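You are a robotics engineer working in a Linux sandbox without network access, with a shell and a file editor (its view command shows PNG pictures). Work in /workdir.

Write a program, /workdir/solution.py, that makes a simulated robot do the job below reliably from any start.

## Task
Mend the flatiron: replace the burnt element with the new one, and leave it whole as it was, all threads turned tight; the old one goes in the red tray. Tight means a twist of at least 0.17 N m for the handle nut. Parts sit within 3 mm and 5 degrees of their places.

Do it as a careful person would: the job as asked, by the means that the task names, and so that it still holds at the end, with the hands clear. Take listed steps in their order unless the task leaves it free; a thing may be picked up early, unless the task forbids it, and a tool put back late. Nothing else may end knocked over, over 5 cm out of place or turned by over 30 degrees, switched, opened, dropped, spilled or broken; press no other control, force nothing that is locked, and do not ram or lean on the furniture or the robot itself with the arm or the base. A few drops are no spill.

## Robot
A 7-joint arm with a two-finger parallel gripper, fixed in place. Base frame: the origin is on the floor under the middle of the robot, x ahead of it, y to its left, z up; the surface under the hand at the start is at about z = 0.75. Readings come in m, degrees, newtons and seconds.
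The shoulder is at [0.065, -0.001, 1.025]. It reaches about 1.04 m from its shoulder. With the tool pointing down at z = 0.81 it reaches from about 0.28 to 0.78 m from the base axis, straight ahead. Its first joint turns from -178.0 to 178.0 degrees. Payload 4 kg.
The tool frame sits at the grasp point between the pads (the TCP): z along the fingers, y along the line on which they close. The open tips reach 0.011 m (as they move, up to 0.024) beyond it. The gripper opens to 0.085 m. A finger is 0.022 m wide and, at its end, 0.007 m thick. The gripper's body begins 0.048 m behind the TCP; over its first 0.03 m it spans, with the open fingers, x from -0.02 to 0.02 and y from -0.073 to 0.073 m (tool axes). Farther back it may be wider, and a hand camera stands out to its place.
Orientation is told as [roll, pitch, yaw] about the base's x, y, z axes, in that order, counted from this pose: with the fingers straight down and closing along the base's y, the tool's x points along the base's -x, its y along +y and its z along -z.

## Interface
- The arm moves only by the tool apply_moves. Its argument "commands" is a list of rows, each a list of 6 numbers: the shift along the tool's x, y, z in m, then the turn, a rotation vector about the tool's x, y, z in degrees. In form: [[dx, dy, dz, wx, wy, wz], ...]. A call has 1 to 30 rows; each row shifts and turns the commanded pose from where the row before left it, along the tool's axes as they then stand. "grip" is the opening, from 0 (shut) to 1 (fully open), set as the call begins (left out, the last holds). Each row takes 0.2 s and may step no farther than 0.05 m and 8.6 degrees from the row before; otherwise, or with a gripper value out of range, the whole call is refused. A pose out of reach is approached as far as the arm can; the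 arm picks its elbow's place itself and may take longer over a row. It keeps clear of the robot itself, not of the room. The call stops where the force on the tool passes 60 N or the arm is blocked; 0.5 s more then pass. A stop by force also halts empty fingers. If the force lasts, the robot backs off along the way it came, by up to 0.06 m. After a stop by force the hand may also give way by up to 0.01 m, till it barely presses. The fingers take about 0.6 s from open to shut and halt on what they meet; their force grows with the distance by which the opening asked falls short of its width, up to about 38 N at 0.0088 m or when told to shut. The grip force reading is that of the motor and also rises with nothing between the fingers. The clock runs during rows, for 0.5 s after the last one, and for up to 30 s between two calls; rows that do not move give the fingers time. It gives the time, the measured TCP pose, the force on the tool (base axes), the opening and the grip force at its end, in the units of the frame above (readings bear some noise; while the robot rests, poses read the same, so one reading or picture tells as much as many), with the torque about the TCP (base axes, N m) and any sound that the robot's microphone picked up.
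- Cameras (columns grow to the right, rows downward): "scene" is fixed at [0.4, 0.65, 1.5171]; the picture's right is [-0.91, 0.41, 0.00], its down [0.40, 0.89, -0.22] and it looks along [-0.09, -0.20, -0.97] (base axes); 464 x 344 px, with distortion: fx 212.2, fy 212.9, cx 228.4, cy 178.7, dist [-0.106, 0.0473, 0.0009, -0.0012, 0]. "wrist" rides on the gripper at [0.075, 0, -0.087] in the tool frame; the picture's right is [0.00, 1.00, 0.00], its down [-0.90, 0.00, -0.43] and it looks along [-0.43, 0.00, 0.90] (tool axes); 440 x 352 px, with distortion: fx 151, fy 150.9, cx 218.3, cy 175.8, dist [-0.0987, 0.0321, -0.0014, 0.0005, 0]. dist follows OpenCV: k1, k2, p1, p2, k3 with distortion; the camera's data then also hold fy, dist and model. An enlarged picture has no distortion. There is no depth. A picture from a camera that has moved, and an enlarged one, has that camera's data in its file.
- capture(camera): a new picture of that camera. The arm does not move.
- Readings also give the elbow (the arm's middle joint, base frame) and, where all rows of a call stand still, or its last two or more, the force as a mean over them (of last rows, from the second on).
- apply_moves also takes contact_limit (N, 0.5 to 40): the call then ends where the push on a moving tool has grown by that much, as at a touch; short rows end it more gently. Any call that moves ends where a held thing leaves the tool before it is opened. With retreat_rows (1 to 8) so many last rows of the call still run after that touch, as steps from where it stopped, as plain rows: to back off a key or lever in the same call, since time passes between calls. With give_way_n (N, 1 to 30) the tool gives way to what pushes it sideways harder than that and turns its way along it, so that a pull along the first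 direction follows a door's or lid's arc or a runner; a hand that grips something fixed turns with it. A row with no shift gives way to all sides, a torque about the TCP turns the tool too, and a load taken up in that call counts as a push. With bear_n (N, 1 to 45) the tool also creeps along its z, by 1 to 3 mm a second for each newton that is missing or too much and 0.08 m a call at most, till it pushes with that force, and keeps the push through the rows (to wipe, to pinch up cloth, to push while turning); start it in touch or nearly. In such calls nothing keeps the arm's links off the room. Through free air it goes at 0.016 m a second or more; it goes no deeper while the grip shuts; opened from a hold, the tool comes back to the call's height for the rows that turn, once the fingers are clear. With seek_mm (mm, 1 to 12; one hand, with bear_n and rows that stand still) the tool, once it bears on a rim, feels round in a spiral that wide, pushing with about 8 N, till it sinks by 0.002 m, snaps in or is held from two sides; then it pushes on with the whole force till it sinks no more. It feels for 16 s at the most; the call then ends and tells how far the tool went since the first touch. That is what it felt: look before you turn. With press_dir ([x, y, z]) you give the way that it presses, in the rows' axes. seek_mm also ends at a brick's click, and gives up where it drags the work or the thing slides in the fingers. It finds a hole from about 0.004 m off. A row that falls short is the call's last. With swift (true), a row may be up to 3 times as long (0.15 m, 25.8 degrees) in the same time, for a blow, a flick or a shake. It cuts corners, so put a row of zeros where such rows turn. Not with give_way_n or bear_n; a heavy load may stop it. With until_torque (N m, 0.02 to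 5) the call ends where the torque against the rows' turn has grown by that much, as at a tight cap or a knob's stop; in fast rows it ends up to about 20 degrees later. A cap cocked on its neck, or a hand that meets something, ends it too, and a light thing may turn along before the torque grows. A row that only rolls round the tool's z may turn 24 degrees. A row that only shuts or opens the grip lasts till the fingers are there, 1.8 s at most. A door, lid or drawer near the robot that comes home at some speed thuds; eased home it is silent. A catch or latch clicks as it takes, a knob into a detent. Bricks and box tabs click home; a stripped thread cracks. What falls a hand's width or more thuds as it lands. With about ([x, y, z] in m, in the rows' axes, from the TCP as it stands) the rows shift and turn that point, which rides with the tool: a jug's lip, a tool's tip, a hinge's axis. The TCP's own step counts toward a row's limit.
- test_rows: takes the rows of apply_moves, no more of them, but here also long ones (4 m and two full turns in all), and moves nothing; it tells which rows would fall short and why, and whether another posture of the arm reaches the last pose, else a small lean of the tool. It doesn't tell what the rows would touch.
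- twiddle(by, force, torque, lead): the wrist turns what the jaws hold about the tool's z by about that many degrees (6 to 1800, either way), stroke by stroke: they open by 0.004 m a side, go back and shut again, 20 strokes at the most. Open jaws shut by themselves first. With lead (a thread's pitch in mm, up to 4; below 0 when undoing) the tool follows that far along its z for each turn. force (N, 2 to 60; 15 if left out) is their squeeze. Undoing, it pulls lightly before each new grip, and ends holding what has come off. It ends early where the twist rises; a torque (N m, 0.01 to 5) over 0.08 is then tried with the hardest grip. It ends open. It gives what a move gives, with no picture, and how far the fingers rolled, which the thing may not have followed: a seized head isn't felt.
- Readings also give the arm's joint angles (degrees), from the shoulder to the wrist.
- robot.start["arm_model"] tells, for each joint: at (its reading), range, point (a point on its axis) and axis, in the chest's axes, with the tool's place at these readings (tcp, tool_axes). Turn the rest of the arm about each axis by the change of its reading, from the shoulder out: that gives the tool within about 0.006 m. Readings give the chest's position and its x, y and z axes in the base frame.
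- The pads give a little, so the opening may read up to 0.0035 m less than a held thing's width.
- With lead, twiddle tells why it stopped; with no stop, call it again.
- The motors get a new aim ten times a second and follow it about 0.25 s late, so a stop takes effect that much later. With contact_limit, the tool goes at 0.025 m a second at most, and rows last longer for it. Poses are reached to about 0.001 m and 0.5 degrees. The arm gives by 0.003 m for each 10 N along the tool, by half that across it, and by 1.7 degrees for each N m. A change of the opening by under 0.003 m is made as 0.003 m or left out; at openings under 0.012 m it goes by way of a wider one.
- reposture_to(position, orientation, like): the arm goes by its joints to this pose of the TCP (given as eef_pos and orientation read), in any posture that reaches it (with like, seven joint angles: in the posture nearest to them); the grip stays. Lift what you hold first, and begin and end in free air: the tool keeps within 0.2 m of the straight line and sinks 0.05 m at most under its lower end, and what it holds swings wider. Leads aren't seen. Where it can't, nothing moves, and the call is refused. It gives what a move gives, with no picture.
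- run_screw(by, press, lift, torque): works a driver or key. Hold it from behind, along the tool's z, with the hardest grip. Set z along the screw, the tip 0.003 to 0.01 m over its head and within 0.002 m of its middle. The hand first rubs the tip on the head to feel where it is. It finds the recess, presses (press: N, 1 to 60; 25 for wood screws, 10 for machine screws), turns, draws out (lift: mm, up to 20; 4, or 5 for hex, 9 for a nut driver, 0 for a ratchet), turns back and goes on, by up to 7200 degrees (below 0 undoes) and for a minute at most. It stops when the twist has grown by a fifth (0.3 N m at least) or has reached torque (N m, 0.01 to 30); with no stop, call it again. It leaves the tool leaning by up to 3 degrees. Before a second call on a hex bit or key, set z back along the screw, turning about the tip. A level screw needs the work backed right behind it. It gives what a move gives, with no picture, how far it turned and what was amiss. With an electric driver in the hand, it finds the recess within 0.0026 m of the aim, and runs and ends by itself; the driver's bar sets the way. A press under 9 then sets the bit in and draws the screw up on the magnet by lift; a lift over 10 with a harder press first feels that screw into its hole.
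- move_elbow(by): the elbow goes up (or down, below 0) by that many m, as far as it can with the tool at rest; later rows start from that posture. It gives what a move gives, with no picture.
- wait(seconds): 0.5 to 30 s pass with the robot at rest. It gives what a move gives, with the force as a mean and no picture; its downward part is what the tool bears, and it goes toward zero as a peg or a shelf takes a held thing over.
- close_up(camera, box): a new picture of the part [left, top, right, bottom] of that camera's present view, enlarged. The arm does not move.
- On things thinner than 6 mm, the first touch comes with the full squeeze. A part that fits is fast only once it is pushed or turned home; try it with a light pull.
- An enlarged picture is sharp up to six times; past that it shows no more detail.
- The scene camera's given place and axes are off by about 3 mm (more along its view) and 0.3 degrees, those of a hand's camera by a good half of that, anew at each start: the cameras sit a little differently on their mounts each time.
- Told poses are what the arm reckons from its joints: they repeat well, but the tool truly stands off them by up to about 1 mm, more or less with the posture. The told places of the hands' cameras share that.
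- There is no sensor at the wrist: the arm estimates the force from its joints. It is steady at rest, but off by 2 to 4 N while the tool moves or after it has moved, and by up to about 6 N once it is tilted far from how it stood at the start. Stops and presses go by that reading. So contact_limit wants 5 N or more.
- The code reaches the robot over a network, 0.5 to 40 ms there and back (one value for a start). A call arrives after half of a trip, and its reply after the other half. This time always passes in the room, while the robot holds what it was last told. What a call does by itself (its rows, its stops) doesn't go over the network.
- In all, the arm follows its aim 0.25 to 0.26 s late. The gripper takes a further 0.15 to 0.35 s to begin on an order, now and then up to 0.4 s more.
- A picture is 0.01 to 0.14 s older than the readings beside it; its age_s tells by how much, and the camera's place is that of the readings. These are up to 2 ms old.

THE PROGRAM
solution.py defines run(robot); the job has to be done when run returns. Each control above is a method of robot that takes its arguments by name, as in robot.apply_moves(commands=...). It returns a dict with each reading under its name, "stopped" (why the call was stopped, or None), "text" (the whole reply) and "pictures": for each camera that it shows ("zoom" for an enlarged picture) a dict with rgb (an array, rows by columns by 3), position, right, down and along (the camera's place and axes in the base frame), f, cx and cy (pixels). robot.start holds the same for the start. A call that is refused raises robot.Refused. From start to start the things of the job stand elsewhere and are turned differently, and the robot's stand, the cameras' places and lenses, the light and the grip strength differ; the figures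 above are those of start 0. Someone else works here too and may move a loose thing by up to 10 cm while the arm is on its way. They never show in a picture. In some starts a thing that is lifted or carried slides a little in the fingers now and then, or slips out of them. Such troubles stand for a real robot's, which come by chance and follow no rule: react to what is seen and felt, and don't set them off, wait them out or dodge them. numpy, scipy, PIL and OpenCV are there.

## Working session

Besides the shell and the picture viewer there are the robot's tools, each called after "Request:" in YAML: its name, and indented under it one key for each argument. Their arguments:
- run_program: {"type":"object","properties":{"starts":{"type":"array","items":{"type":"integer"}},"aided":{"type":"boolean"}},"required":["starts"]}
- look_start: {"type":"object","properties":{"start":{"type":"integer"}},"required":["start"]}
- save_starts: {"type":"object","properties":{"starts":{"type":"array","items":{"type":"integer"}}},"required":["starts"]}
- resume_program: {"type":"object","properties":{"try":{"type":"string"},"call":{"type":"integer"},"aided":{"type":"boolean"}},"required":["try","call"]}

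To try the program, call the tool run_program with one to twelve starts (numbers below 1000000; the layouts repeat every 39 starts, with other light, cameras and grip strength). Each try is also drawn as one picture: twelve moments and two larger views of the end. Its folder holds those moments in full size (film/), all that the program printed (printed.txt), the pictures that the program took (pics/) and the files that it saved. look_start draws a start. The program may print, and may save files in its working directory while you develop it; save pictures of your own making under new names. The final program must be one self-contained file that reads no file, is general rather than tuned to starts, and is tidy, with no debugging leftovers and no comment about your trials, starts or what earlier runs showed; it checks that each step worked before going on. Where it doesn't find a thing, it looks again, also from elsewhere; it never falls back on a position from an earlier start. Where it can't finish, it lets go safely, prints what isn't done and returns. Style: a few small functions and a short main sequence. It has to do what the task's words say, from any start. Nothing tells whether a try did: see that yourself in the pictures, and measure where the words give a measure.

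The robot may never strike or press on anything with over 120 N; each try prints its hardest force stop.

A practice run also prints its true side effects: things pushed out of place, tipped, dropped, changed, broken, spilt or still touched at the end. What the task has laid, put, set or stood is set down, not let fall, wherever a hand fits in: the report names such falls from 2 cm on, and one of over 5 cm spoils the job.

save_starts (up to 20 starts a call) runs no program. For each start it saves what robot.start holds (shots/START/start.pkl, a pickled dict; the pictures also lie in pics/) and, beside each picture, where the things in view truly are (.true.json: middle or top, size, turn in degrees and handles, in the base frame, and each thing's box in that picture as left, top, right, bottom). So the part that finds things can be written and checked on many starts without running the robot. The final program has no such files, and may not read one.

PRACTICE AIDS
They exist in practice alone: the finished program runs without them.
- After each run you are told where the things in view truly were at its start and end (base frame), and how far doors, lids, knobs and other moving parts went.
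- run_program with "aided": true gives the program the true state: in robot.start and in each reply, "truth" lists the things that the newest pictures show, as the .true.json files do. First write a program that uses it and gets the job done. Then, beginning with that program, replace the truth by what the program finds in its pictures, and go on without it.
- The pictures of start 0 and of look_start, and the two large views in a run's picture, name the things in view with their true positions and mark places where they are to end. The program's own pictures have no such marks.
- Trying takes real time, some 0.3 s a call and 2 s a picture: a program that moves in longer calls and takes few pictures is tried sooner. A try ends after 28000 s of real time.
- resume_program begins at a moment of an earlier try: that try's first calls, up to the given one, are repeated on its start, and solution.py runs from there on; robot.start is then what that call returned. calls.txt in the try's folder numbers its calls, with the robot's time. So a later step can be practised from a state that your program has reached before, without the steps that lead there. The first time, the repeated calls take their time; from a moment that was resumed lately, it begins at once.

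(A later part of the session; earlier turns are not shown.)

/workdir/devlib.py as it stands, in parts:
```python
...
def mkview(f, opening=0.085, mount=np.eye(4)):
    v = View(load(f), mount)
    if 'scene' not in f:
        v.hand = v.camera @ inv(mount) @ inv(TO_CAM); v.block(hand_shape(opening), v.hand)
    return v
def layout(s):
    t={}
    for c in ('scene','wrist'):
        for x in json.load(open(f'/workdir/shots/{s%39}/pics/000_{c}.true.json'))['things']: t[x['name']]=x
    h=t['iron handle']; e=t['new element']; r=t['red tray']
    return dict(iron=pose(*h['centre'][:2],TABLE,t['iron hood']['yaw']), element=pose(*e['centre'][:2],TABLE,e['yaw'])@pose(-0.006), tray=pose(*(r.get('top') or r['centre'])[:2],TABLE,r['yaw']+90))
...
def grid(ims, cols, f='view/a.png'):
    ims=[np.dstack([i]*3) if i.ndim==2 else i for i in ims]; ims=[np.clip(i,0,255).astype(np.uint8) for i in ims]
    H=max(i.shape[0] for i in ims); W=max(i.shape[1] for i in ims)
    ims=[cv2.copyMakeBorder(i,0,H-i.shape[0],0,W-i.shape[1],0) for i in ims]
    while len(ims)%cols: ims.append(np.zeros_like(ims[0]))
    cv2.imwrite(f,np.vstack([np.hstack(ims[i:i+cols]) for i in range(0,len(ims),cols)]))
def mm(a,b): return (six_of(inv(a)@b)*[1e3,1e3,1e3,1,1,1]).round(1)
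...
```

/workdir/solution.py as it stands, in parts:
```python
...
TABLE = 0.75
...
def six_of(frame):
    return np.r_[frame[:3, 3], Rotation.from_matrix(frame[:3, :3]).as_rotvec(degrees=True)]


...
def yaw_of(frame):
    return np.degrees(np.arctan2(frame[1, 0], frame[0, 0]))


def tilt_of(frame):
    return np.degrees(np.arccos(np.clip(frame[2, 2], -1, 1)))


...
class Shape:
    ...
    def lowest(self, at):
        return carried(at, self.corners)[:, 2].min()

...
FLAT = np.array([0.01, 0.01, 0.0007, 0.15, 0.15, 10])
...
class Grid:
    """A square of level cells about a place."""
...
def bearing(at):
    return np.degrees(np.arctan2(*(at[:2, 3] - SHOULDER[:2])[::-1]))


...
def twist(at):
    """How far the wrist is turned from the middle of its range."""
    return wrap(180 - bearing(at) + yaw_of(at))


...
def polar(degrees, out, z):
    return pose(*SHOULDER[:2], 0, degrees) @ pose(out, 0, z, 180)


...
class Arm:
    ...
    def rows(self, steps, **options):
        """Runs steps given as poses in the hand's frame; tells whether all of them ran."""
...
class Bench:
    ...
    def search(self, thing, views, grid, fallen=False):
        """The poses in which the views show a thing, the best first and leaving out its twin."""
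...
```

```bash
cd /workdir && cat src/60_steps* src/90_main*; cat exp/debug.py
```

```text
# ---------------------------------------------------------------- the nuts

STROKE = 200
FIRST_STROKE = 320
FREE_STROKES = 9
LEAD = 0.001 * STROKE / 360
ON_TIP = 0.0065
TIGHT = 0.17


def take_hold(arm, thing):
    arm.fingers(0)
    if abs(arm.opening - thing.width) > 0.004:
        raise Mishap(f"the fingers missed the {thing.name}")


def unscrew(arm, nut):
    """Turns a gripped nut back, stroke by stroke, till a light pull takes it off its stud."""
    at = arm.aim
    for stroke in range(16):
        arm.roll(STROKE)
        if stroke >= FREE_STROKES and arm.feel(raised(arm.aim, 0.012)):
            return
        arm.fingers(nut.width + 0.012)
        arm.roll(-STROKE)
        arm.go(raised(at, LEAD * (stroke + 1)))
        take_hold(arm, nut)
    raise Mishap(f"the {nut.name} doesn't come off")


def start_thread(bench):
    """Turns the held nut on the tip of its stud and tries with a light pull that the thread has caught."""
    arm = bench.arm
    at = arm.aim @ bench.hold
    arm.follow([raised(at, -0.0015 * share) @ pose(yaw=-FIRST_STROKE * share) @ inv(bench.hold)
                for share in np.linspace(0, 1, 41)[1:]])
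    turned = arm.aim
    if arm.feel(raised(turned, 0.008)):
        raise Mishap(f"the thread of the {bench.held.name} didn't catch")
    arm.go(turned)


def final_stroke(arm):
    """Turns a nut in small steps till the pads ride over its knurls, which makes the opening ripple.

    Gives the highest torque read by then, or None if the nut has followed to the stroke's end.
    """
    openings, torques = [arm.opening], []
    for _ in range(STROKE // 6):
        arm.roll(-6)
        openings.append(arm.opening)
        torques.append(arm.torque)
        changes = np.diff(openings)
        if np.count_nonzero(np.diff(np.sign(changes[abs(changes) > 0.0002]))) >= 3:
            return np.mean(sorted(torques[-15:])[-3:])
    return None


def screw_down(bench):
    """Turns a started nut down its stud till it holds against more than the twist that counts as tight."""
    arm, nut = bench.arm, bench.held
    seat, bench.hold = bench.places[iron] @ nut.seat, inv(nut.grip)
    arm.fingers(nut.width + 0.012)
    for stroke in range(16):
        arm.go(facing(raised(seat @ nut.grip, max(0, FREE_STROKES - stroke) * LEAD), twist(arm.aim)))
        arm.roll(round(STROKE / 2 - twist(arm.aim)))
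        take_hold(arm, nut)
        torque = final_stroke(arm) if stroke >= FREE_STROKES else arm.roll(-STROKE)
        if torque is not None and bench.check_hold() and (arm.hand @ bench.hold)[2, 3] > seat[2, 3] + 0.003:
            raise Mishap(f"the {nut.name} has seized above its seat")
        arm.fingers(nut.width + 0.012)
        if torque is not None and torque - arm.torque > TIGHT:
            print(f"the {nut.name} is tight at about {torque - arm.torque:.2f} N m")
            return
    raise Mishap(f"the {nut.name} doesn't get tight")


# ---------------------------------------------------------------- picking and placing

def lower(arm, goal, tolerance):
    """Feels its way down to a pose; tells whether the load came to rest there."""
    for limit in (6, 9):
        arm.feel(raised(goal, -0.006), limit)
        if arm.hand[2, 3] < goal[2, 3] + tolerance:
            return arm.hand[2, 3] > goal[2, 3] - 0.0045
    return False


def lift(bench):
    """Lifts the held thing straight up, gently while it may be on the studs; tells whether it came."""
    arm, at = bench.arm, bench.arm.aim @ bench.hold
    on_studs = TABLE + STUD_TOP + 0.005 - bench.held.shape.lowest(at)
    by_iron = bench.held is not iron and gap(at, bench.places[iron]) < 0.1 and at[2, 3] > TABLE + 0.005
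    if by_iron and on_studs > 0 and not arm.feel(raised(arm.aim, on_studs), 12, step=0.005):
        return False
    return arm.go(at_height(arm.aim, bench.carry_height(arm.aim)), step=0.02)


def pick_up(bench, thing):
    arm, mounted = bench.arm, thing in bench.stack
    screwed = mounted and thing in nuts
    if mounted or thing is iron:
        bench.locate(iron, overhead(iron, yaw_of(thing.grip)))
        grip = thing.grip
    else:
        bench.find(thing)
        grip = bench.best_grip(thing)
    goal = bench.place_of(thing) @ grip
    if screwed:
        goal = facing(goal, -STROKE / 2)
    above = goal @ pose(z=0.025 if tilt_of(goal) < 1 else 0.07)
    bench.travel(above, grip=(thing.width + JAW_ROOM) / FULL_OPENING)
    arm.go(above)
    if not arm.feel(goal, 8, step=0.005) and apart(arm.hand, goal) > 0.005:
        arm.go(above)
        raise Mishap(f"the fingers met something by the {thing.name}")
    bench.held, bench.hold = thing, inv(grip)
    if mounted:
        bench.stack.remove(thing)
    else:
        del bench.places[thing]
    take_hold(arm, thing)
    if screwed:
        unscrew(arm, thing)
    if not lift(bench):
        raise Mishap(f"the {thing.name} didn't come up")


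def let_go(bench):
    """Opens and draws the hand back, and notes where that leaves the thing: on its seat or under the hand."""
    arm, thing, at = bench.arm, bench.held, bench.arm.hand @ bench.hold
    arm.fingers(arm.opening + 0.014)
    bench.held = None
    bench.note_place(thing, at)
    back = arm.aim @ pose(z=0.04)
    arm.follow(between(arm.aim, back, 0.02) + between(back, at_height(back, max(back[2, 3], LOOK_HEIGHT))))
    if bench.over_seat(thing, at) and bench.sees_seated(thing):
        del bench.places[thing]
        bench.stack.append(thing)


def set_down(bench, goal):
    """Lowers the hand to a pose at which its load meets the table, and lets go."""
    bench.travel(goal)
    bench.arm.go(raised(goal, 0.03))
    if not lower(bench.arm, goal, 0.008):
        raise Mishap(f"the {bench.held.name} didn't come to rest where it should")
    let_go(bench)


def lay(bench, place):
    """Sets the held part down level at a place and sees where it lies."""
    part = bench.held
    bench.travel(place @ inv(bench.hold))
    bench.check_hold()
    set_down(bench, place @ inv(bench.hold))
    bench.places[part] = place
    bench.find(part)


def turn_up(bench):
    """Sets down a part that was picked up lying, a quarter turn nearer to upright."""
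    part, grip = bench.held, tipped(0, LEAN)
    grip = raised(grip, -part.shape.lowest(grip @ bench.hold))
    outline = np.vstack([carried(grip @ bench.hold, part.shape.corners), carried(grip, KNUCKLES)])
    taken = bench.outlines(bench.places)

    def cost(spots, yaw):
        wrists = [norm(spots + (pose(yaw=yaw) @ tipped(0, lean))[:3, 2] * WRIST - SHOULDER, axis=1)
                  for lean in (LEAN, LEAN - 90)]
        return 20 * (abs(np.array(wrists) - 0.52) - 0.17).clip(0).sum(0)
    place = bench.table.best_place(grip, outline, taken, taken, cost)
    if place is None:
        raise Mishap(f"no room to turn the {part.name} up")
    set_down(bench, place @ grip)


def parking_place(bench, part):
    """A place on the bare top for a part that leaves room for the larger ones that have yet to come off."""
    taken, tall, home = bench.outlines(bench.places), bench.outlines([iron]), bench.places[iron][:3, 3]
    waiting = bench.stack[1:] if burnt in bench.stack else []
    for thing in sorted([part] + waiting, key=lambda thing: -len(thing.shape.outline)):
        outline = np.vstack([thing.shape.outline, carried(thing.grip, KNUCKLES)])
        place = bench.table.best_place(thing.grip, outline, taken, tall, lambda spots, _: norm(spots - home, axis=1) / 3)
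        if place is None:
            raise Mishap(f"no room to lay the {thing.name} down")
        if thing is part:
            return place
        taken.append(carried(place, outline))


def park(bench):
    lay(bench, parking_place(bench, bench.held))


def lay_in_tray(bench):
    def inside(at):
        return min((at @ pose(yaw=turn) @ pose(-0.012, 0, TRAY_FLOOR) for turn in tray.turns),
                   key=lambda place: radius(place @ burnt.grip))
    bench.locate(tray, lambda at: bench.aside(inside(at)))
    lay(bench, inside(bench.places[tray]))
    bench.locate(tray, overhead(tray, wrap(yaw_of(bench.arm.aim) - yaw_of(bench.places[tray]))))
    if not bench.in_tray(burnt, bench.places[burnt]):
        raise Mishap("the burnt element isn't in the tray")


def thread_on(bench, offset):
    """Lowers the held part over the studs; tells whether it got down to its seat."""
    arm, part = bench.arm, bench.held

    def seat(at):
        return raised(facing(at @ part.seat, FIRST_STROKE / 2), ON_TIP) if part in nuts else at @ part.seat
    bench.locate(iron, lambda at: bench.aside(seat(at)))
    bench.travel(seat(bench.places[iron]) @ inv(bench.hold))
    if not bench.check_hold():
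        return False
    goal, hold = seat(bench.places[iron]) @ offset @ inv(bench.hold), bench.hold
    tips = raised(goal, TABLE + STUD_TOP - (goal @ hold)[2, 3])
    arm.go(raised(tips, 0.008))
    if part not in nuts:
        if not arm.feel(raised(tips, -0.008)) or not bench.check_hold() or apart(hold, bench.hold) > 0.005:
            return False
    return lower(arm, goal, 0.003)


def put_on(bench):
    part = bench.held
    for offset in (pose(), pose(), pose(0.0012), pose(-0.0012), pose(0, 0.0012), pose(0, -0.0012)):
        if thread_on(bench, offset):
            break
        if not lift(bench):
            raise Mishap(f"the {part.name} is stuck on the studs")
    else:
        park(bench)
        raise Mishap(f"the {part.name} doesn't go over the studs")
    if part in nuts:
        start_thread(bench)
        screw_down(bench)
    let_go(bench)
    if part not in bench.stack:
        raise Mishap(f"the {part.name} isn't on its seat")


def leave_hold(bench):
    """Lets go of whatever is in the fingers, once it rests on something, and lifts the hand."""
    arm = bench.arm
    if bench.held:
        if arm.opening > 0.003:
            arm.feel(raised(arm.aim, TABLE - 0.005 - bench.held.shape.lowest(arm.aim @ bench.hold)), step=0.004)
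        let_go(bench)
    arm.go(at_height(arm.aim, max(arm.aim[2, 3], LOOK_HEIGHT)))


def transfer(bench, thing, put):
    """Picks a thing up and puts it away; after a mishap it goes on from wherever the thing then is."""
    for attempt in range(12):
        try:
            gripped = bench.held and abs(bench.arm.opening - thing.width) < 0.004
            if attempt and not (gripped and lift(bench)):
                leave_hold(bench)
            if bench.held is None:
                pick_up(bench, thing)
            if tilt_of(bench.hold) > 40:
                turn_up(bench)
                continue
            if thing is not iron:
                bench.check_hold()
            return put(bench)
        except Mishap as mishap:
            print(mishap)
    raise Mishap(f"gave up on the {thing.name}")


def take_off(bench, part):
    """Takes a part off the iron and lays it by, at a place that is first seen to be still bare."""
    for _ in range(4):
        place = parking_place(bench, part)
        bench.travel(overhead(part, yaw_of(part.grip))(place))
        view = bench.look_at(part.shape, place)
        for thing, at in bench.places.items():
            view.block(bench.shape_of(thing), at)
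        if bench.table.still_bare(view, carried(place, part.shape.outline)):
            break
    transfer(bench, part, park)


def slide_iron(bench, place):
    def slide(bench):
        bench.arm.go(raised(place @ iron.grip, 0.003), step=0.004)
        let_go(bench)
        bench.locate(iron, overhead(iron))
        if gap(bench.places[iron], place) > 0.008:
            raise Mishap("the iron didn't slide to its place")
    transfer(bench, iron, slide)


def place_within_reach(bench):
    """Where the iron has to stand for the hand to work upright all over it; None if it stands so already."""
    at = bench.places[iron]
    if max(radius(at @ part.seat @ part.grip) for part in bench.stack) < 0.695:
        return None
    taken = bench.outlines(thing for thing in bench.places if thing is not iron)

    def cost(spots, yaw):
        rear = norm((spots + (pose(yaw=yaw) @ burnt.grip)[:3, 3] - SHOULDER)[:, :2], axis=1)
        return 2 * norm(spots - at[:3, 3], axis=1) + abs(wrap(yaw - yaw_of(at))) / 100 + 100 * (rear - 0.685).clip(0)
    return bench.table.best_place(iron.grip, SOLE.outline, taken, [], cost, yaw_of(at) + np.arange(-20, 21, 5))


# ---------------------------------------------------------------- the job

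def plan(bench):
    """The steps of the job, each as its words, the function that does it and what that is given."""
    steps = [(f"take the {part.name} off", take_off, part) for part in (*nuts, handle, hood, plate)]
    steps += [("lay the burnt element in the red tray", transfer, burnt, lay_in_tray)]
    steps += [(f"put the {part.name} on", transfer, part, put_on) for part in (fresh, plate, hood, handle, *nuts)]
    home, nearer = bench.places[iron], place_within_reach(bench)
    if nearer is None:
        return steps
    return [("slide the iron within reach", slide_iron, nearer), *steps, ("slide the iron back", slide_iron, home)]


def withdraw(bench):
    """Sets down what the hand may still hold and takes the hand clear."""
    for step in ([park] if bench.held not in (None, iron) else []) + [leave_hold]:
        try:
            step(bench)
        except Mishap as mishap:
            print(mishap)
    bench.arm.go(at_height(bench.arm.aim, OVER_ALL))


def run(robot):
    bench, steps = Bench(robot), [("the whole job",)]
    try:
        survey(bench)
        calibrate(bench)
        steps = plan(bench)
        while steps:
            _, step, *arguments = steps[0]
            step(bench, *arguments)
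            steps.pop(0)
        print("The iron is mended.")
    except (Mishap, robot.Refused) as reason:
        print(f"Stopped: {reason}. Not done: {'; '.join(step[0] for step in steps)}.")
    withdraw(bench)


# ==== diagnostics (practice only)
import time, functools, traceback, pickle
np.set_printoptions(suppress=True, linewidth=200)
D = dict(arm=None, truth={}, t0=time.time())
def _mm(a, b): return ' '.join('%.1f' % x for x in six_of(inv(a) @ b) * [1e3, 1e3, 1e3, 1, 1, 1])
def _p(a): return 'None' if a is None else '(%.4f %.4f %.4f y%.1f t%.1f)' % (*a[:3, 3], yaw_of(a), tilt_of(a))
def _now(): return '%6.1f #%d' % (D['arm'].reading['clock'], D['n']) if D['arm'] else ''
class _Robot:
    def __init__(s, r): s._r = r; s.start = r.start; s.Refused = r.Refused; D['n'] = 0
    def __getattr__(s, name):
        f = getattr(s._r, name)
        def call(**kw):
            r = f(**kw); D['n'] += 1
            if r.get('truth'): D['truth'] = r['truth']
            if 'eef_pos' in r:
                o = {k: v for k, v in kw.items() if k not in ('commands', 'position', 'orientation', 'like')}
                line = '%s #%d %s n%d %s p%s o%s F%s M%s w%s q3 %s q7 %s %s %s' % (r['clock'], D['n'], name, len(kw.get('commands', [])), o, r['eef_pos'], r['orientation'], r['force'], r['wrist_torque'], r['opening'], r['joint angles'][2], r['joint angles'][6], r['stopped'] or '', r.get('sound', ''))
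                D['log'].write(line + '\n')
                if r.get('sound') or (r['stopped'] and 'contact_limit' not in kw) or 'left' in str(r['stopped']): print('   !!', line)
            else: D['log'].write('#%d %s %s\n' % (D['n'], name, kw))
            D['log'].flush()
            return r
        return call
def _wrap(owner, name, after=None, before=None):
    f = owner[name] if isinstance(owner, dict) else getattr(owner, name)
    @functools.wraps(f)
    def g(*a, **k):
        if before: before(*a, **k)
        r = f(*a, **k)
        if after: after(r, *a, **k)
        return r
    if isinstance(owner, dict): owner[name] = g
    else: setattr(owner, name, g)
G = globals()
def _fit(r, views, shape, start, freedom=FLAT, reach=0.005, **k):
    if reach >= 0.008 or D.get('inner'): return
    kind = [n for n, v in G.items() if v is freedom and n.isupper()]
    print(_now(), '     fit', kind, 'score %.2f' % r[1], 'moved', _mm(start, r[0]), _p(r[0]), 'mount ' + _mm(np.eye(4), r[2]) if k else '')
    D['fits'].append((D['n'], kind, start, r[0], r[1], D['arm'].mount, D['arm'].opening, D['bench'].held and D['bench'].held.name, D['bench'].hold, [p.name for p in D['bench'].stack]))
_wrap(G, 'fit', _fit)
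_wrap(G, 'best_fit', lambda r, v, sh, st, o, fr: (D.update(inner=0), _fit(r, [v], sh, st, fr)), lambda *a: D.update(inner=1))
_wrap(Bench, '__init__', lambda r, s, robot: D.update(arm=s.arm, bench=s))
_wrap(Bench, 'search', lambda r, s, t, *a, **k: print(_now(), '  search', t.name, _p(r)))
_wrap(Bench, 'check_hold', lambda r, s: print(_now(), '  hold', r, s.held.name, _mm(inv(s.held.grip), s.hold), s.arm.opening))
_wrap(G, 'final_stroke', lambda r, a: print(_now(), '  final stroke', r, 'twist %.0f' % twist(a.aim), _truth('nut', 'sole')))
_wrap(Bench, 'sees_seated', lambda r, s, t: print(_now(), '  seated', t.name, r))
_wrap(Table, 'still_bare', lambda r, s, *a: print(_now(), '  bare', r))
_wrap(G, 'lower', lambda r, a, g, t: print(_now(), '  lowered', r, 'over %.1f' % ((a.hand - g)[2, 3] * 1e3), a.reading['force'], bool(a.reading['stopped'])))
def _truth(*keys): return [(t['name'], t.get('centre'), t.get('yaw'), t.get('tilt')) for t in D['truth'] if not keys or any(k in t['name'] for k in keys)]
_wrap(Mishap, '__init__', lambda r, s, *a: print(_now(), 'MISHAP', a, _truth('nut', 'iron', 'element', 'plate', 'tray')))
for _n in ('pick_up', 'set_down', 'put_on', 'thread_on', 'start_thread', 'screw_down', 'leave_hold'):
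    _wrap(G, _n, before=lambda b, *a, n=_n, **k: print(_now(), n.upper(), *[x.name if isinstance(x, Thing) else _p(x) for x in a], b.held and b.held.name, 'real %.0f' % (time.time() - D['t0'])))
_run = run
def run(robot):
    import sys, io
    D['log'] = open('moves.txt', 'w'); D['fits'] = []
    out = sys.stdout; sys.stdout = f = open('log.txt', 'w', buffering=1)
    try: _run(_Robot(robot))
    except Exception: traceback.print_exc(file=f)
    finally:
        sys.stdout = out; f.close()
        b = D.get('bench')
        pickle.dump(dict(fits=D['fits'], table=b and b.table and vars(b.table) | {'grid': vars(b.table.grid)}), open('state.pkl', 'wb'))
        L = open('log.txt').read().splitlines()
        for l in [l for l in L[:-1] if 'MISHAP' in l or 'is tight' in l][:8] + L[-1:]: print(l[:110])
```

```bash
cd /workdir && cat devlib.py fitsview.py; echo ------; cat t17.py; ls runs | tail -30; ls runs/022_start39 | head; ls runs/022_start39/pics | head -12; nproc; ls shots | wc -l
```

```text
import json, glob, pickle, time, sys, os
for f in sorted(glob.glob('/workdir/src/[0-8]*.py')): exec(compile(open(f).read(), f, 'exec'))
from dev import load
TO_CAM = np.eye(4); TO_CAM[:3,:3]=np.array([[0,1,0],[0.9028,0,0.43],[0.43,0,-0.9028]]).T; TO_CAM[:3,3]=[-0.075,0,0.0867]
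def mkview(f, opening=0.085, mount=np.eye(4)):
    v = View(load(f), mount)
    if 'scene' not in f:
        v.hand = v.camera @ inv(mount) @ inv(TO_CAM); v.block(hand_shape(opening), v.hand)
    return v
def layout(s):
    t={}
    for c in ('scene','wrist'):
        for x in json.load(open(f'/workdir/shots/{s%39}/pics/000_{c}.true.json'))['things']: t[x['name']]=x
    h=t['iron handle']; e=t['new element']; r=t['red tray']
    return dict(iron=pose(*h['centre'][:2],TABLE,t['iron hood']['yaw']), element=pose(*e['centre'][:2],TABLE,e['yaw'])@pose(-0.006), tray=pose(*(r.get('top') or r['centre'])[:2],TABLE,r['yaw']+90))
def draw(view, items, sc=2):
    im = cv2.resize(view.rgb[...,::-1].astype(np.uint8), None, fx=sc, fy=sc, interpolation=cv2.INTER_CUBIC)
    for shape, at in items:
        e = view.edges_of(shape, at)
        if not len(e): continue
        n, off, w = view.match(e, at, view.camera, 1.5)
        for (u,v),o,ww in zip(view.project(carried(at,e[:,:3])),off,w):
            cv2.circle(im,(int((u+.5)*sc*16-8),int((v+.5)*sc*16-8)),14,(0,255,0) if ww>0 and abs(o)<1.2 else (0,0,255),-1,cv2.LINE_AA,4)
    return im
def grid(ims, cols, f='view/a.png'):
    ims=[np.dstack([i]*3) if i.ndim==2 else i for i in ims]; ims=[np.clip(i,0,255).astype(np.uint8) for i in ims]
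    H=max(i.shape[0] for i in ims); W=max(i.shape[1] for i in ims)
    ims=[cv2.copyMakeBorder(i,0,H-i.shape[0],0,W-i.shape[1],0) for i in ims]
    while len(ims)%cols: ims.append(np.zeros_like(ims[0]))
    cv2.imwrite(f,np.vstack([np.hstack(ims[i:i+cols]) for i in range(0,len(ims),cols)]))
def mm(a,b): return (six_of(inv(a)@b)*[1e3,1e3,1e3,1,1,1]).round(1)
np.set_printoptions(suppress=True, linewidth=170)

WHOLE=joined([(SOLE,pose()),(HOOD,pose(z=.0105)),(HANDLE,pose(z=.039))]+[(NUT,pose(x,0,.089)) for x in STUDS])
from devlib import *
def fits(run):
    """Pairs each logged fit with its picture."""
    S=pickle.load(open(run+'/state.pkl','rb'))
    calls=[int(l.split()[0][1:]) for l in open(run+'/moves.txt') if 'close_up' in l]
    pics=dict(zip(calls,sorted(glob.glob(run+'/pics/*zoom.png'),key=lambda f:int(os.path.basename(f).split('_')[0]))))
    out=[]
    for n,kind,start,end,score,mount,opening,held,hold,stack in S['fits']:
        if n in pics: out.append(dict(n=n,kind=kind[0] if kind else '',start=start,end=end,score=score,mount=mount,opening=opening,held=held,hold=hold,stack=stack,f=pics[n]))
    return out
T={t.name:t for t in [iron,tray,burnt,fresh,plate,hood,handle]+nuts}
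def view_of(x): return mkview(x['f'],x['opening'],x['mount'])
------
from fitsview import *
run='runs/022_start39'
calls=[int(l.split()[0][1:]) for l in open(run+'/moves.txt') if 'close_up' in l]
pics=dict(zip(calls,sorted(glob.glob(run+'/pics/*zoom.png'),key=lambda f:int(os.path.basename(f).split('_')[0]))))
F=fits(run); x=[x for x in F if x['n']==231][0]
ims=[]
S=pickle.load(open(run+'/state.pkl','rb'))
for n,side in ((233,1),(235,-1),(237,1)):
    v=mkview(pics[n],.04,x['mount']); v.block(HOOD,v.hand@inv(hood.grip))
    place=at_height(v.hand@pose(0,side*.13)@pose(-.04)@inv(hood.middle),TABLE)
    g=Grid(place,.2); image,w=g.laid_out(v,TABLE); r=roughness(image)
    ins=g.cover([carried(place,HOOD.outline)],CELL); ok=clearance(w>0)>4*CELL
    im=(image**2/256-6)[...,::-1].copy(); im[~ok]*=.5; im[ins]+=(30,0,0); im[ins&ok&(r>5)]=(0,0,255)
    print(r[ins&ok].max(), (r[ins&ok]>5).sum(), place[:2,3])
    ims.append(cv2.resize(im,None,fx=5,fy=5,interpolation=0))
t=S['table']; ims.append(cv2.resize(t['top']*150.+t['open']*100,None,fx=1.5,fy=1.5,interpolation=0)); ims.append(cv2.imread(sorted(glob.glob(run+'/film/*'))[-1])[:500,:500])
grid(ims,3)
017_start63
017_start71
017_start75
018_start39
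018_start40
018_start41
018_start44
018_start47
018_start59
019_start39
019_start40
019_start41
019_start44
019_start47
019_start59
019_start60
019_start63
019_start71
019_start75
020_start59
021_start40
021_start41
021_start44
021_start59
021_start60
021_start63
022_start39
022_start40
022_start47
022_start52
calls.txt
film
film.png
log.txt
moves.txt
pics
printed.txt
solution.py
state.pkl
000_scene.json
000_scene.png
000_wrist.json
000_wrist.png
004_zoom.json
004_zoom.png
007_zoom.json
007_zoom.png
011_zoom.json
011_zoom.png
014_zoom.json
014_zoom.png
2
39
```

```bash
cd /workdir && head -60 runs/022_start40/log.txt | cut -c1-200; head -30 runs/022_start40/moves.txt | cut -c1-220
```

```text
   0.0 #0   search iron (0.5347 0.3210 0.7500 y-136.9 t0.0)
  17.4 #9   search iron (0.5321 0.3172 0.7487 y-136.7 t0.0)
  17.4 #9   search new element (0.4241 0.4608 0.7485 y174.7 t0.0)
  17.4 #9   search red tray (0.7471 0.2833 0.7484 y55.1 t0.1)
  27.5 #11      fit ['FLAT'] score 0.82 moved 1.8 -0.6 -0.9 0.0 -0.0 0.1 (0.5304 0.3164 0.7491 y-136.6 t0.0) 
  30.6 #13      fit ['FLAT'] score 0.88 moved -0.6 0.6 -0.4 0.0 0.0 -0.0 (0.5312 0.3164 0.7496 y-136.7 t0.0) 
  33.8 #15      fit ['FLAT'] score 0.81 moved -0.9 -0.2 -0.6 -0.0 0.0 0.1 (0.5317 0.3172 0.7494 y-136.6 t0.0) 
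  33.8 #15      fit ['FLAT'] score 0.83 moved 0.7 -0.4 -0.1 -0.0 0.0 -0.0 (0.5310 0.3170 0.7499 y-136.6 t0.0) mount -0.3 -0.0 -0.7 -0.0 -0.1 -0.0
  33.8 #15 PICK_UP rear nut None real 43
  37.3 #17      fit ['FLAT'] score 0.89 moved 0.7 -0.5 -0.0 -0.0 -0.0 -0.1 (0.5308 0.3170 0.7500 y-136.7 t0.0) 
 150.7 #76      fit ['PINCHED'] score 0.87 moved -0.7 0.1 0.9 -0.0 0.2 -0.2 (0.5641 0.3492 0.8691 y-45.5 t0.6) 
 150.7 #76   hold True rear nut -0.7 0.1 0.9 -0.0 0.2 -0.2 0.024
 154.5 #78   bare True
 154.5 #78 SET_DOWN (0.4601 0.5252 0.7500 y-110.0 t0.0) rear nut real 224
 155.8 #80      fit ['PINCHED'] score 0.89 moved -0.0 -0.0 -0.1 -0.1 0.2 -0.1 (0.4601 0.5256 0.8679 y-109.9 t0.0) 
 155.8 #80   hold True rear nut -0.7 0.1 0.8 -0.2 0.4 -0.3 0.024
 163.0 #83   lowered True over 0.4 [-0.3, 0.0, -1.6] True
 167.1 #87      fit ['FLAT'] score 0.85 moved 0.3 -0.1 -0.1 -0.0 -0.0 0.3 (0.4594 0.5250 0.7499 y-109.6 t0.0) 
 167.1 #87 PICK_UP front nut None real 240
 169.3 #89      fit ['FLAT'] score 0.88 moved -0.6 -0.3 0.3 -0.1 0.1 -0.0 (0.5310 0.3177 0.7503 y-136.7 t0.1) 
 169.3 #89      fit ['SNUG'] score 0.58 moved 0.0 0.1 0.0 -0.0 0.0 -0.1 (0.5311 0.3176 0.7503 y-136.8 t0.1) 
 280.2 #148      fit ['PINCHED'] score 0.87 moved -1.2 0.1 0.1 -0.1 0.3 -0.1 (0.4968 0.2871 0.8683 y-46.9 t0.5) 
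 280.2 #148   hold True front nut -1.2 0.1 0.1 -0.1 0.3 -0.1 0.0248
 286.1 #150   bare True
 286.1 #150 SET_DOWN (0.1961 0.5172 0.7500 y50.0 t0.0) front nut real 453
 287.4 #152      fit ['PINCHED'] score 0.76 moved -0.1 -0.0 -0.0 -0.1 0.1 -0.1 (0.1966 0.5170 0.8677 y50.0 t1.0) 
 287.4 #152   hold True front nut -1.3 0.1 0.1 -0.2 0.4 -0.2 0.024
 296.0 #155   lowered True over 0.3 [-0.2, 1.6, -0.7] True
 300.0 #159      fit ['FLAT'] score 0.87 moved 0.7 0.2 -0.1 0.0 -0.0 2.8 (0.1961 0.5181 0.7499 y52.7 t0.0) 
 300.0 #159 PICK_UP handle None real 474
 307.7 #162      fit ['FLAT'] score 0.88 moved -0.3 -0.2 0.2 -0.1 0.0 -0.0 (0.5311 0.3179 0.7502 y-136.8 t0.1) 
 307.7 #162      fit ['SNUG'] score 0.71 moved 0.2 0.3 0.0 -0.0 0.0 -0.2 (0.5312 0.3175 0.7502 y-137.0 t0.1) 
 316.9 #169      fit ['PINCHED'] score 0.86 moved -0.5 -0.2 1.1 -0.2 0.1 -0.0 (0.5310 0.3179 0.8694 y-136.9 t0.8) 
 316.9 #169   hold True handle -0.5 -0.2 1.1 -0.2 0.1 -0.0 0.024
 321.6 #171   bare True
 321.6 #171 SET_DOWN (0.2841 0.4532 0.7500 y110.0 t0.0) handle real 499
 323.4 #173      fit ['PINCHED'] score 0.84 moved -0.0 0.0 0.0 -0.0 0.0 0.0 (0.2848 0.4529 0.8679 y109.8 t1.1) 
 323.4 #173   hold True handle -0.5 -0.1 1.1 -0.2 0.2 0.0 0.024
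 330.4 #176   lowered True over 0.5 [2.4, -0.5, -0.6] True
 334.6 #180      fit ['FLAT'] score 1.00 moved -0.1 -0.1 0.3 0.0 -0.0 -0.0 (0.2846 0.4538 0.7503 y109.8 t0.0) 
 334.6 #180 PICK_UP hood None real 516
 338.6 #182      fit ['FLAT'] score 0.89 moved 0.0 -0.6 0.1 -0.1 0.1 0.1 (0.5308 0.3180 0.7501 y-136.9 t0.1) 
 338.6 #182      fit ['SNUG'] score 0.69 moved 0.2 0.1 0.0 -0.0 -0.0 -0.1 (0.5307 0.3178 0.7501 y-137.0 t0.1) 
 349.9 #189      fit ['PINCHED'] score 0.81 moved -0.0 0.0 -0.1 0.1 0.1 -0.0 (0.5306 0.3177 0.8675 y-136.9 t0.3) 
 349.9 #189   hold True hood -0.0 0.0 -0.1 0.1 0.1 -0.0 0.04
 353.5 #191   bare True
 353.5 #191 SET_DOWN (0.6041 0.1572 0.7500 y150.0 t0.0) hood real 541
 355.3 #193      fit ['PINCHED'] score 0.87 moved 1.9 0.1 -2.2 0.1 -2.8 0.0 (0.6020 0.1578 0.8664 y150.0 t2.6) 
 355.3 #193   hold True hood 1.8 0.1 -2.3 0.2 -2.7 -0.0 0.04
 362.7 #196   lowered True over -0.1 [1.5, -0.2, -2.4] True
 366.6 #200      fit ['FLAT'] score 0.99 moved -0.3 -0.4 0.3 -0.0 0.0 -0.0 (0.6049 0.1579 0.7503 y150.0 t0.0) 
 366.6 #200 PICK_UP pressure plate None real 559
 369.7 #202      fit ['FLAT'] score 0.92 moved -0.5 0.3 -0.6 -0.1 0.1 0.1 (0.5312 0.3179 0.7494 y-136.9 t0.1) 
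 369.7 #202      fit ['SNUG'] score 0.86 moved 0.3 0.0 0.0 -0.0 -0.0 -0.0 (0.5310 0.3177 0.7494 y-136.9 t0.1) 
 380.7 #209      fit ['PINCHED'] score 0.77 moved -0.1 -0.0 0.3 -0.1 0.1 -0.0 (0.5312 0.3187 0.8684 y-137.0 t0.8) 
 380.7 #209   hold True pressure plate -0.1 -0.0 0.3 -0.1 0.1 -0.0 0.014
 384.6 #211   bare True
 384.6 #211 SET_DOWN (0.3801 0.3652 0.7500 y-40.0 t0.0) pressure plate real 584
 386.5 #213      fit ['PINCHED'] score 0.69 moved 0.3 0.1 -2.5 0.2 -0.1 -0.0 (0.3802 0.3645 0.8657 y-40.0 t0.7) 
 386.5 #213   hold True pressure plate 0.2 0.1 -2.2 0.1 -0.0 -0.1 0.014
4.1 #1 apply_moves n3 {} p[0.3189, 0.3322, 1.1497] o[0.2, -0.1, 0.1] F[1.3, 0.8, 1.1] M[-0.28, 0.36, 0.01] w0.0852 q3 -1.4 q7 127.8  
11.4 #2 reposture_to n0 {} p[0.252, 0.4325, 1.1495] o[0.2, 10.0, -113.6] F[2.3, -2.3, -1.4] M[0.21, 0.59, 0.12] w0.0852 q3 -8.0 q7 -1.5  
#3 close_up {'camera': 'wrist', 'box': [70, 0, 370, 239]}
12.2 #4 apply_moves n1 {} p[0.252, 0.4325, 1.1497] o[0.2, 10.1, -113.6] F[2.3, -2.3, -1.4] M[0.21, 0.59, 0.12] w0.0852 q3 -8.0 q7 -1.5  
14.3 #5 reposture_to n0 {} p[0.4519, 0.265, 1.1499] o[0.0, 9.8, -145.9] F[0.8, -0.6, -2.4] M[0.19, 0.37, -0.11] w0.0852 q3 -3.0 q7 -0.5  
#6 close_up {'camera': 'wrist', 'box': [70, 0, 370, 239]}
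15.2 #7 apply_moves n1 {} p[0.4517, 0.2653, 1.15] o[0.1, 9.8, -145.8] F[0.7, -0.5, -2.4] M[0.2, 0.36, -0.11] w0.0852 q3 -3.0 q7 -0.5  
17.4 #8 reposture_to n0 {} p[0.5328, 0.0167, 1.1502] o[-0.2, 9.9, -177.7] F[0.8, 0.4, -0.2] M[-0.04, 0.34, 0.02] w0.0852 q3 -8.6 q7 -1.4  
#9 close_up {'camera': 'wrist', 'box': [70, 0, 370, 239]}
27.5 #10 apply_moves n16 {} p[0.4895, 0.3308, 0.9103] o[0.0, 0.1, 148.4] F[1.3, -0.1, 0.3] M[-0.05, 0.36, -0.1] w0.0852 q3 -8.4 q7 -73.6  
#11 close_up {'camera': 'wrist', 'box': [138, 62, 288, 182]}
30.6 #12 apply_moves n12 {} p[0.4926, 0.2808, 0.9099] o[0.2, 0.0, -136.5] F[0.6, 0.5, -0.8] M[-0.03, 0.34, -0.06] w0.0852 q3 -28.3 q7 -4.9  
#13 close_up {'camera': 'wrist', 'box': [119, 40, 317, 199]}
33.8 #14 apply_moves n12 {} p[0.5418, 0.2729, 0.9099] o[0.1, -0.1, -61.8] F[1.1, 1.3, -0.7] M[-0.31, 0.25, 0.18] w0.0852 q3 -44.7 q7 65.5  
#15 close_up {'camera': 'wrist', 'box': [149, 62, 299, 182]}
37.3 #16 apply_moves n12 {} p[0.495, 0.2815, 0.9104] o[0.1, 0.2, -136.7] F[0.8, 0.1, -0.5] M[0.0, 0.32, 0.03] w0.0852 q3 -27.6 q7 -4.3  
#17 close_up {'camera': 'wrist', 'box': [119, 42, 316, 199]}
41.8 #18 apply_moves n16 {'grip': 0.4764705882352941} p[0.5643, 0.3483, 0.9095] o[0.2, -0.1, 114.6] F[1.6, 0.7, 0.3] M[-0.22, 0.38, 0.07] w0.0404 q3 0.3 q7 -99.7  
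42.6 #19 apply_moves n1 {} p[0.564, 0.348, 0.8942] o[-0.1, 0.0, 114.6] F[0.8, 0.8, -2.1] M[-0.06, 0.4, -0.01] w0.0404 q3 0.4 q7 -99.7  
44.3 #20 apply_moves n6 {'contact_limit': 8} p[0.5646, 0.3487, 0.8682] o[-0.1, 0.0, 114.6] F[1.6, 1.9, 0.5] M[-0.42, 0.5, 0.11] w0.0404 q3 0.5 q7 -99.7  
45.4 #21 apply_moves n1 {'grip': 0.0} p[0.5644, 0.3486, 0.8686] o[-0.2, 0.0, 114.7] F[2.0, 1.7, -0.1] M[-0.47, 0.44, 0.11] w0.0244 q3 0.5 q7 -99.6  
49.3 #22 apply_moves n9 {} p[0.5641, 0.3484, 0.869] o[0.1, -0.2, -45.3] F[1.7, 1.0, 1.4] M[-0.19, 0.59, 0.06] w0.0244 q3 -60.2 q7 72.0  
50.3 #23 apply_moves n1 {'grip': 0.4294117647058824} p[0.5642, 0.3484, 0.8691] o[0.1, -0.2, -45.3] F[2.1, 1.0, 1.4] M[-0.19, 0.59, 0.08] w0.0364 q3 -60.2 q7 72.0  
53.6 #24 apply_moves n9 {} p[0.5641, 0.3485, 0.8688] o[-0.3, 0.0, 114.6] F[0.8, 1.1, -0.9] M[-0.28, 0.44, -0.02] w0.0364 q3 64.2 q7 -70.5  
54.3 #25 apply_moves n1 {} p[0.5642, 0.3484, 0.8688] o[-0.3, -0.1, 114.7] F[0.8, 1.1, -1.1] M[-0.28, 0.46, -0.02] w0.0364 q3 64.1 q7 -70.3  
55.5 #26 apply_moves n1 {'grip': 0.0} p[0.5643, 0.3485, 0.8688] o[0.2, -0.2, 114.7] F[0.7, 0.6, -1.8] M[-0.15, 0.33, 0.05] w0.0248 q3 63.9 q7 -70.6  
58.7 #27 apply_moves n9 {} p[0.5644, 0.3481, 0.8693] o[0.2, 0.1, -45.5] F[1.7, 0.2, -0.5] M[0.06, 0.46, 0.11] w0.0248 q3 -63.3 q7 71.0  
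59.8 #28 apply_moves n1 {'grip': 0.4294117647058824} p[0.5644, 0.3481, 0.8694] o[0.2, 0.1, -45.5] F[2.2, -0.1, 0.2] M[0.01, 0.55, 0.11] w0.0368 q3 -63.3 q7 71.0  
63.0 #29 apply_moves n9 {} p[0.5644, 0.3482, 0.8688] o[-0.1, -0.2, 114.4] F[0.8, -0.1, -1.0] M[-0.07, 0.27, 0.05] w0.0368 q3 63.4 q7 -70.9  
63.8 #30 apply_moves n1 {} p[0.5643, 0.3483, 0.8701] o[-0.1, -0.2, 114.6] F[0.2, 0.8, -1.1] M[-0.15, 0.11, 0.19] w0.0368 q3 63.4 q7 -70.7  
```

```bash
cd /workdir && cat > exp/debug.py <<'EOF'


# ==== diagnostics (practice only)
import time, functools, traceback, pickle, random
np.set_printoptions(suppress=True, linewidth=200)
D = dict(arm=None, truth={}, t0=time.time(), drops=0)
DROPS = 0   # set by build.py: how many things the harness lets fall in a try
def _mm(a, b): return ' '.join('%.1f' % x for x in six_of(inv(a) @ b) * [1e3, 1e3, 1e3, 1, 1, 1])
def _p(a): return 'None' if a is None else '(%.4f %.4f %.4f y%.1f t%.1f)' % (*a[:3, 3], yaw_of(a), tilt_of(a))
def _now(): return '%6.1f #%d' % (D['arm'].reading['clock'], D['n']) if D['arm'] else ''
class _Robot:
    def __init__(s, r):
        s._r = r; s.start = r.start; s.Refused = r.Refused; D['n'] = 0
        s.rng = random.Random(int(r.start['pictures']['wrist']['rgb'].sum()) + SEED)
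    def _drop(s, kw):
        b = D.get('bench'); rows = kw['commands']
        if not b or b.held in (None, iron) or D['drops'] >= DROPS or 'grip' in kw or D.get('screwing') or b.arm.opening > b.held.width + 0.004: return None
        if ONLY and not any(o in b.held.name for o in ONLY): return None
        if b.held.shape.lowest(b.arm.aim @ b.hold) < TABLE + 0.01 or s.rng.random() > RATE * len(rows) * (0.3 if 'contact_limit' in kw else 1): return None
        k = s.rng.randrange(len(rows)) + 1
        r = s.raw('apply_moves', **{**kw, 'commands': rows[:k]})
        if r['stopped']: return r
        D['drops'] += 1
        s.raw('apply_moves', commands=[[0] * 6] * 3, grip=(r['opening'] + 0.012) / 0.085)
        r = dict(s.raw('apply_moves', commands=[[0] * 6], grip=0))
        print(_now(), 'DROPPED', b.held.name, _p(b.arm.hand @ b.hold), r['eef_pos'])
        r['stopped'] = 'the held thing left the tool'
        return r
    def raw(s, name, **kw):
        r = getattr(s._r, name)(**kw); D['n'] += 1
        if r.get('truth'): D['truth'] = r['truth']
        if 'eef_pos' in r:
            o = {k: v for k, v in kw.items() if k not in ('commands', 'position', 'orientation', 'like')}
            line = '%s #%d %s n%d %s p%s o%s F%s M%s w%s q3 %s q7 %s %s %s' % (r['clock'], D['n'], name, len(kw.get('commands', [])), o, r['eef_pos'], r['orientation'], r['force'], r['wrist_torque'], r['opening'], r['joint angles'][2], r['joint angles'][6], r['stopped'] or '', r.get('sound', ''))
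            D['log'].write(line + '\n')
            if r.get('sound') or (r['stopped'] and 'contact_limit' not in kw) or 'left' in str(r['stopped']): print('   !!', line)
        else: D['log'].write('#%d %s %s\n' % (D['n'], name, kw))
        D['log'].flush()
        return r
    def __getattr__(s, name):
        return lambda **kw: (name == 'apply_moves' and s._drop(kw)) or s.raw(name, **kw)
def _wrap(owner, name, after=None, before=None, always=None):
    f = owner[name] if isinstance(owner, dict) else getattr(owner, name)
    @functools.wraps(f)
    def g(*a, **k):
        if before: before(*a, **k)
        try: r = f(*a, **k)
        finally:
            if always: always()
        if after: after(r, *a, **k)
        return r
    if isinstance(owner, dict): owner[name] = g
    else: setattr(owner, name, g)
G = globals()
def _truth(*keys): return [(t['name'], t.get('centre'), t.get('yaw'), t.get('tilt')) for t in D['truth'] if not keys or any(k in t['name'] for k in keys)]
def _key(t): return t.name.split()[-1] if t is not iron else 'sole'
def _fit(r, views, shape, start, freedom=FLAT, reach=0.005, **k):
    if D.get('inner') or D.get('searching'): return
    kind = [n for n, v in G.items() if v is freedom and n.isupper()]
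    print(_now(), '     fit', kind, 'score %.2f' % r[1], 'moved', _mm(start, r[0]), _p(r[0]), 'mount ' + _mm(np.eye(4), r[2]) if k else '')
    D['fits'].append((D['n'], kind, start, r[0], r[1], D['arm'].mount, D['arm'].opening, D['bench'].held and D['bench'].held.name, D['bench'].hold, [p.name for p in D['bench'].stack]))
def _search(r, s, t, views, grid, fallen=False):
    print(_now(), '  search', t.name, len(views), 'fallen' if fallen else '', len(r), *[_p(a) for a in r[:3]], 'cpu %.1f' % (time.process_time() - D['cpu']), _truth(_key(t)) if fallen else '')
    D['searches'].append(dict(n=D['n'], thing=t.name, views=len(views), corner=grid.corner, shape=grid.shape, fallen=fallen, found=r, mount=s.arm.mount, opening=s.arm.opening,
                              places={k.name: v for k, v in s.places.items()}, stack=[p.name for p in s.stack], truth=D['truth']))
_wrap(G, 'fit', _fit)
_wrap(G, 'best_fit', lambda r, v, sh, st, o, fr: _fit(r, [v], sh, st, fr), lambda *a: D.update(inner=1), lambda: D.update(inner=0))
_wrap(Bench, '__init__', lambda r, s, robot: D.update(arm=s.arm, bench=s))
_wrap(Bench, 'search', _search, lambda *a, **k: D.update(searching=1, cpu=time.process_time()), lambda: D.update(searching=0))
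_wrap(Bench, 'check_hold', lambda r, s: print(_now(), '  hold', r, s.held.name, _mm(inv(s.held.grip), s.hold), s.arm.opening))
_wrap(Bench, 'examine', lambda r, s, t, at: print(_now(), '  examined', t.name, r, _p(s.places[t])))
_wrap(Bench, 'best_grip', lambda r, s, t: print(_now(), '  grip', t.name, [i for i, g in enumerate(t.grips) if g is r], 'hand', _p(s.places[t] @ r), 'twist %.0f' % twist(s.places[t] @ r)))
_wrap(G, 'final_stroke', lambda r, a: print(_now(), '  final stroke', r, 'twist %.0f' % twist(a.aim)))
_wrap(Bench, 'sees_seated', lambda r, s, t: print(_now(), '  seated', t.name, r))
_wrap(Table, 'still_bare', lambda r, s, *a: print(_now(), '  bare', r))
_wrap(G, 'lower', lambda r, a, g, t: print(_now(), '  lowered', r, 'over %.1f' % ((a.hand - g)[2, 3] * 1e3), a.reading['force'], bool(a.reading['stopped'])))
_wrap(Mishap, '__init__', lambda r, s, *a: print(_now(), 'MISHAP', a, _truth('nut', 'iron', 'element', 'plate', 'tray')))
for _n in ('unscrew', 'start_thread', 'screw_down'):
    _wrap(G, _n, before=lambda *a: D.update(screwing=1), always=lambda: D.update(screwing=0))
for _n in ('pick_up', 'set_down', 'put_on', 'thread_on', 'start_thread', 'screw_down', 'leave_hold', 'turn_up', 'lay', 'slide_iron'):
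    _wrap(G, _n, before=lambda b, *a, n=_n, **k: print(_now(), n.upper(), *[x.name if isinstance(x, Thing) else _p(x) for x in a], b.held and b.held.name, 'real %.0f' % (time.time() - D['t0'])))
_run = run
def run(robot):
    import sys, io
    D['log'] = open('moves.txt', 'w'); D['fits'] = []; D['searches'] = []
    out = sys.stdout; sys.stdout = f = open('log.txt', 'w', buffering=1)
    try: _run(_Robot(robot))
    except Exception: traceback.print_exc(file=f)
    finally:
        sys.stdout = out; f.close()
        b = D.get('bench')
        pickle.dump(dict(fits=D['fits'], searches=D['searches'], table=b and b.table and vars(b.table) | {'grid': vars(b.table.grid)}), open('state.pkl', 'wb'))
        L = open('log.txt').read().splitlines()
        for l in [l for l in L[:-1] if 'MISHAP' in l or 'is tight' in l][:5] + L[-1:]: print(l[:90])
EOF
cat > build.py <<'EOF'
import sys, glob
# build.py            -> final file;  build.py dbg [drops rate seed only,only] -> with diagnostics;  build.py file -> experiment in place of main
files = sorted(glob.glob('/workdir/src/*.py'))
a = sys.argv[1:]
if a[:1] == ['dbg']: files.append('/workdir/exp/debug.py')
elif a: files = files[:-1] + a
text = ''.join(open(f).read() for f in files).rstrip() + '\n'
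if a[:1] == ['dbg']:
    o = a[1:] + ['0', '0.01', '0', ''][len(a) - 1:]
    text = text.replace('DROPS = 0 ', 'DROPS, RATE, SEED, ONLY = %s, %s, %s, %r ' % (*o[:3], [x for x in o[3].split(',') if x]))
open('/workdir/solution.py', 'w').write(text)
EOF
python3 build.py dbg && python3 -c "import solution" && cat > t18.py <<'EOF'
from fitsview import *
class B(Bench):
    def __init__(s): s.stack=[burnt, plate, hood, handle]+nuts; s.places={}; s.held=None
seen=set()
for run in sorted(glob.glob('runs/01[7-9]*')+glob.glob('runs/02*'),reverse=True):
    s=int(run.split('start')[1])
    if s in seen: continue
    pics=sorted(glob.glob(run+'/pics/*zoom.png'),key=lambda f:int(os.path.basename(f).split('_')[0]))[:3]
    if len(pics)<3: continue
    seen.add(s); L=layout(s); b=B(); t=time.time()
    sc=b.search(iron,[mkview(run+'/pics/000_scene.png')],Grid(polar(bearing(L['iron'])+20,.5,TABLE),.8))
    t1=time.time(); views=[mkview(f) for f in pics]
    f={th:b.search(th,views,Grid(L['iron'],.64)) for th in (iron,fresh,tray)}
    print(s,'scene',len(sc),sc and mm(L['iron'],sc[0])[[0,1,5]],*[(len(f[th]),f[th] and mm(L[k],f[th][0])[[0,1,5]].tolist()) for th,k in ((iron,'iron'),(fresh,'element'),(tray,'tray'))],'t %.1f %.1f'%(t1-t,time.time()-t1))
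EOF
python3 t18.py
```

```text
52 scene 1 [ 0.5 -5.8  0.2] (1, [-2.1, -3.7, 0.3]) (1, [-1.5, 2.6, 0.2]) (1, [-2.0, -1.9, -179.9]) t 9.9 15.3
47 scene 1 [ 0.2 -3.9  0.4] (1, [0.2, 0.4, -0.1]) (1, [0.1, -0.0, 0.4]) (1, [0.7, -0.3, 0.4]) t 13.4 13.3
40 scene 1 [-6.2  0.2  0.1] (1, [-1.8, 1.3, 0.3]) (1, [-2.1, -0.8, -0.3]) (1, [-0.8, 0.4, -179.9]) t 7.8 15.2
39 scene 1 [ 3.1  2.4 -0.2] (1, [-1.7, -1.4, -0.6]) (1, [0.6, 2.7, -0.5]) (1, [-1.8, -1.4, -0.4]) t 6.7 8.3
63 scene 1 [-2.1  2.3 -0.3] (1, [-0.4, 1.1, -0.4]) (1, [1.0, -0.3, -0.0]) (1, [0.1, 0.7, -0.1]) t 5.7 9.8
60 scene 1 [ 3.2 -3.3  0.8] (1, [-1.6, -0.1, 0.2]) (1, [-0.5, -0.6, -0.2]) (1, [-0.4, 0.5, 0.3]) t 7.3 8.6
59 scene 1 [-7.9 -0.9  0.1] (1, [-2.3, -1.8, -0.2]) (1, [-0.9, 5.6, -0.7]) (1, [1.6, -6.4, -179.7]) t 7.7 8.8
44 scene 1 [-2.7 -0.5 -0.4] (1, [1.1, -2.0, -0.4]) (1, [-0.9, 1.9, 0.3]) (1, [0.8, -1.6, 179.8]) t 5.8 9.1
41 scene 1 [-7.4  4.6 -0.3] (1, [-0.7, 1.0, 0.1]) (1, [1.5, 0.4, -0.5]) (1, [-2.6, -0.6, -0.3]) t 6.2 7.3
75 scene 1 [-2.4  5.7 -0.4] (1, [0.7, -0.2, -0.0]) (1, [-0.5, 0.6, -0.3]) (1, [1.5, 0.5, 0.4]) t 5.6 8.7
71 scene 1 [ 0.9  4.6 -0.7] (1, [-0.9, 1.1, -0.4]) (1, [0.2, 2.0, 0.1]) (1, [0.7, 0.1, 179.8]) t 5.0 5.8
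55 scene 1 [ 3.8  4.  -0.1] (1, [-2.1, 0.3, 0.0]) (1, [0.3, 0.9, 0.2]) (1, [-0.2, 0.4, 0.5]) t 5.3 7.0
```

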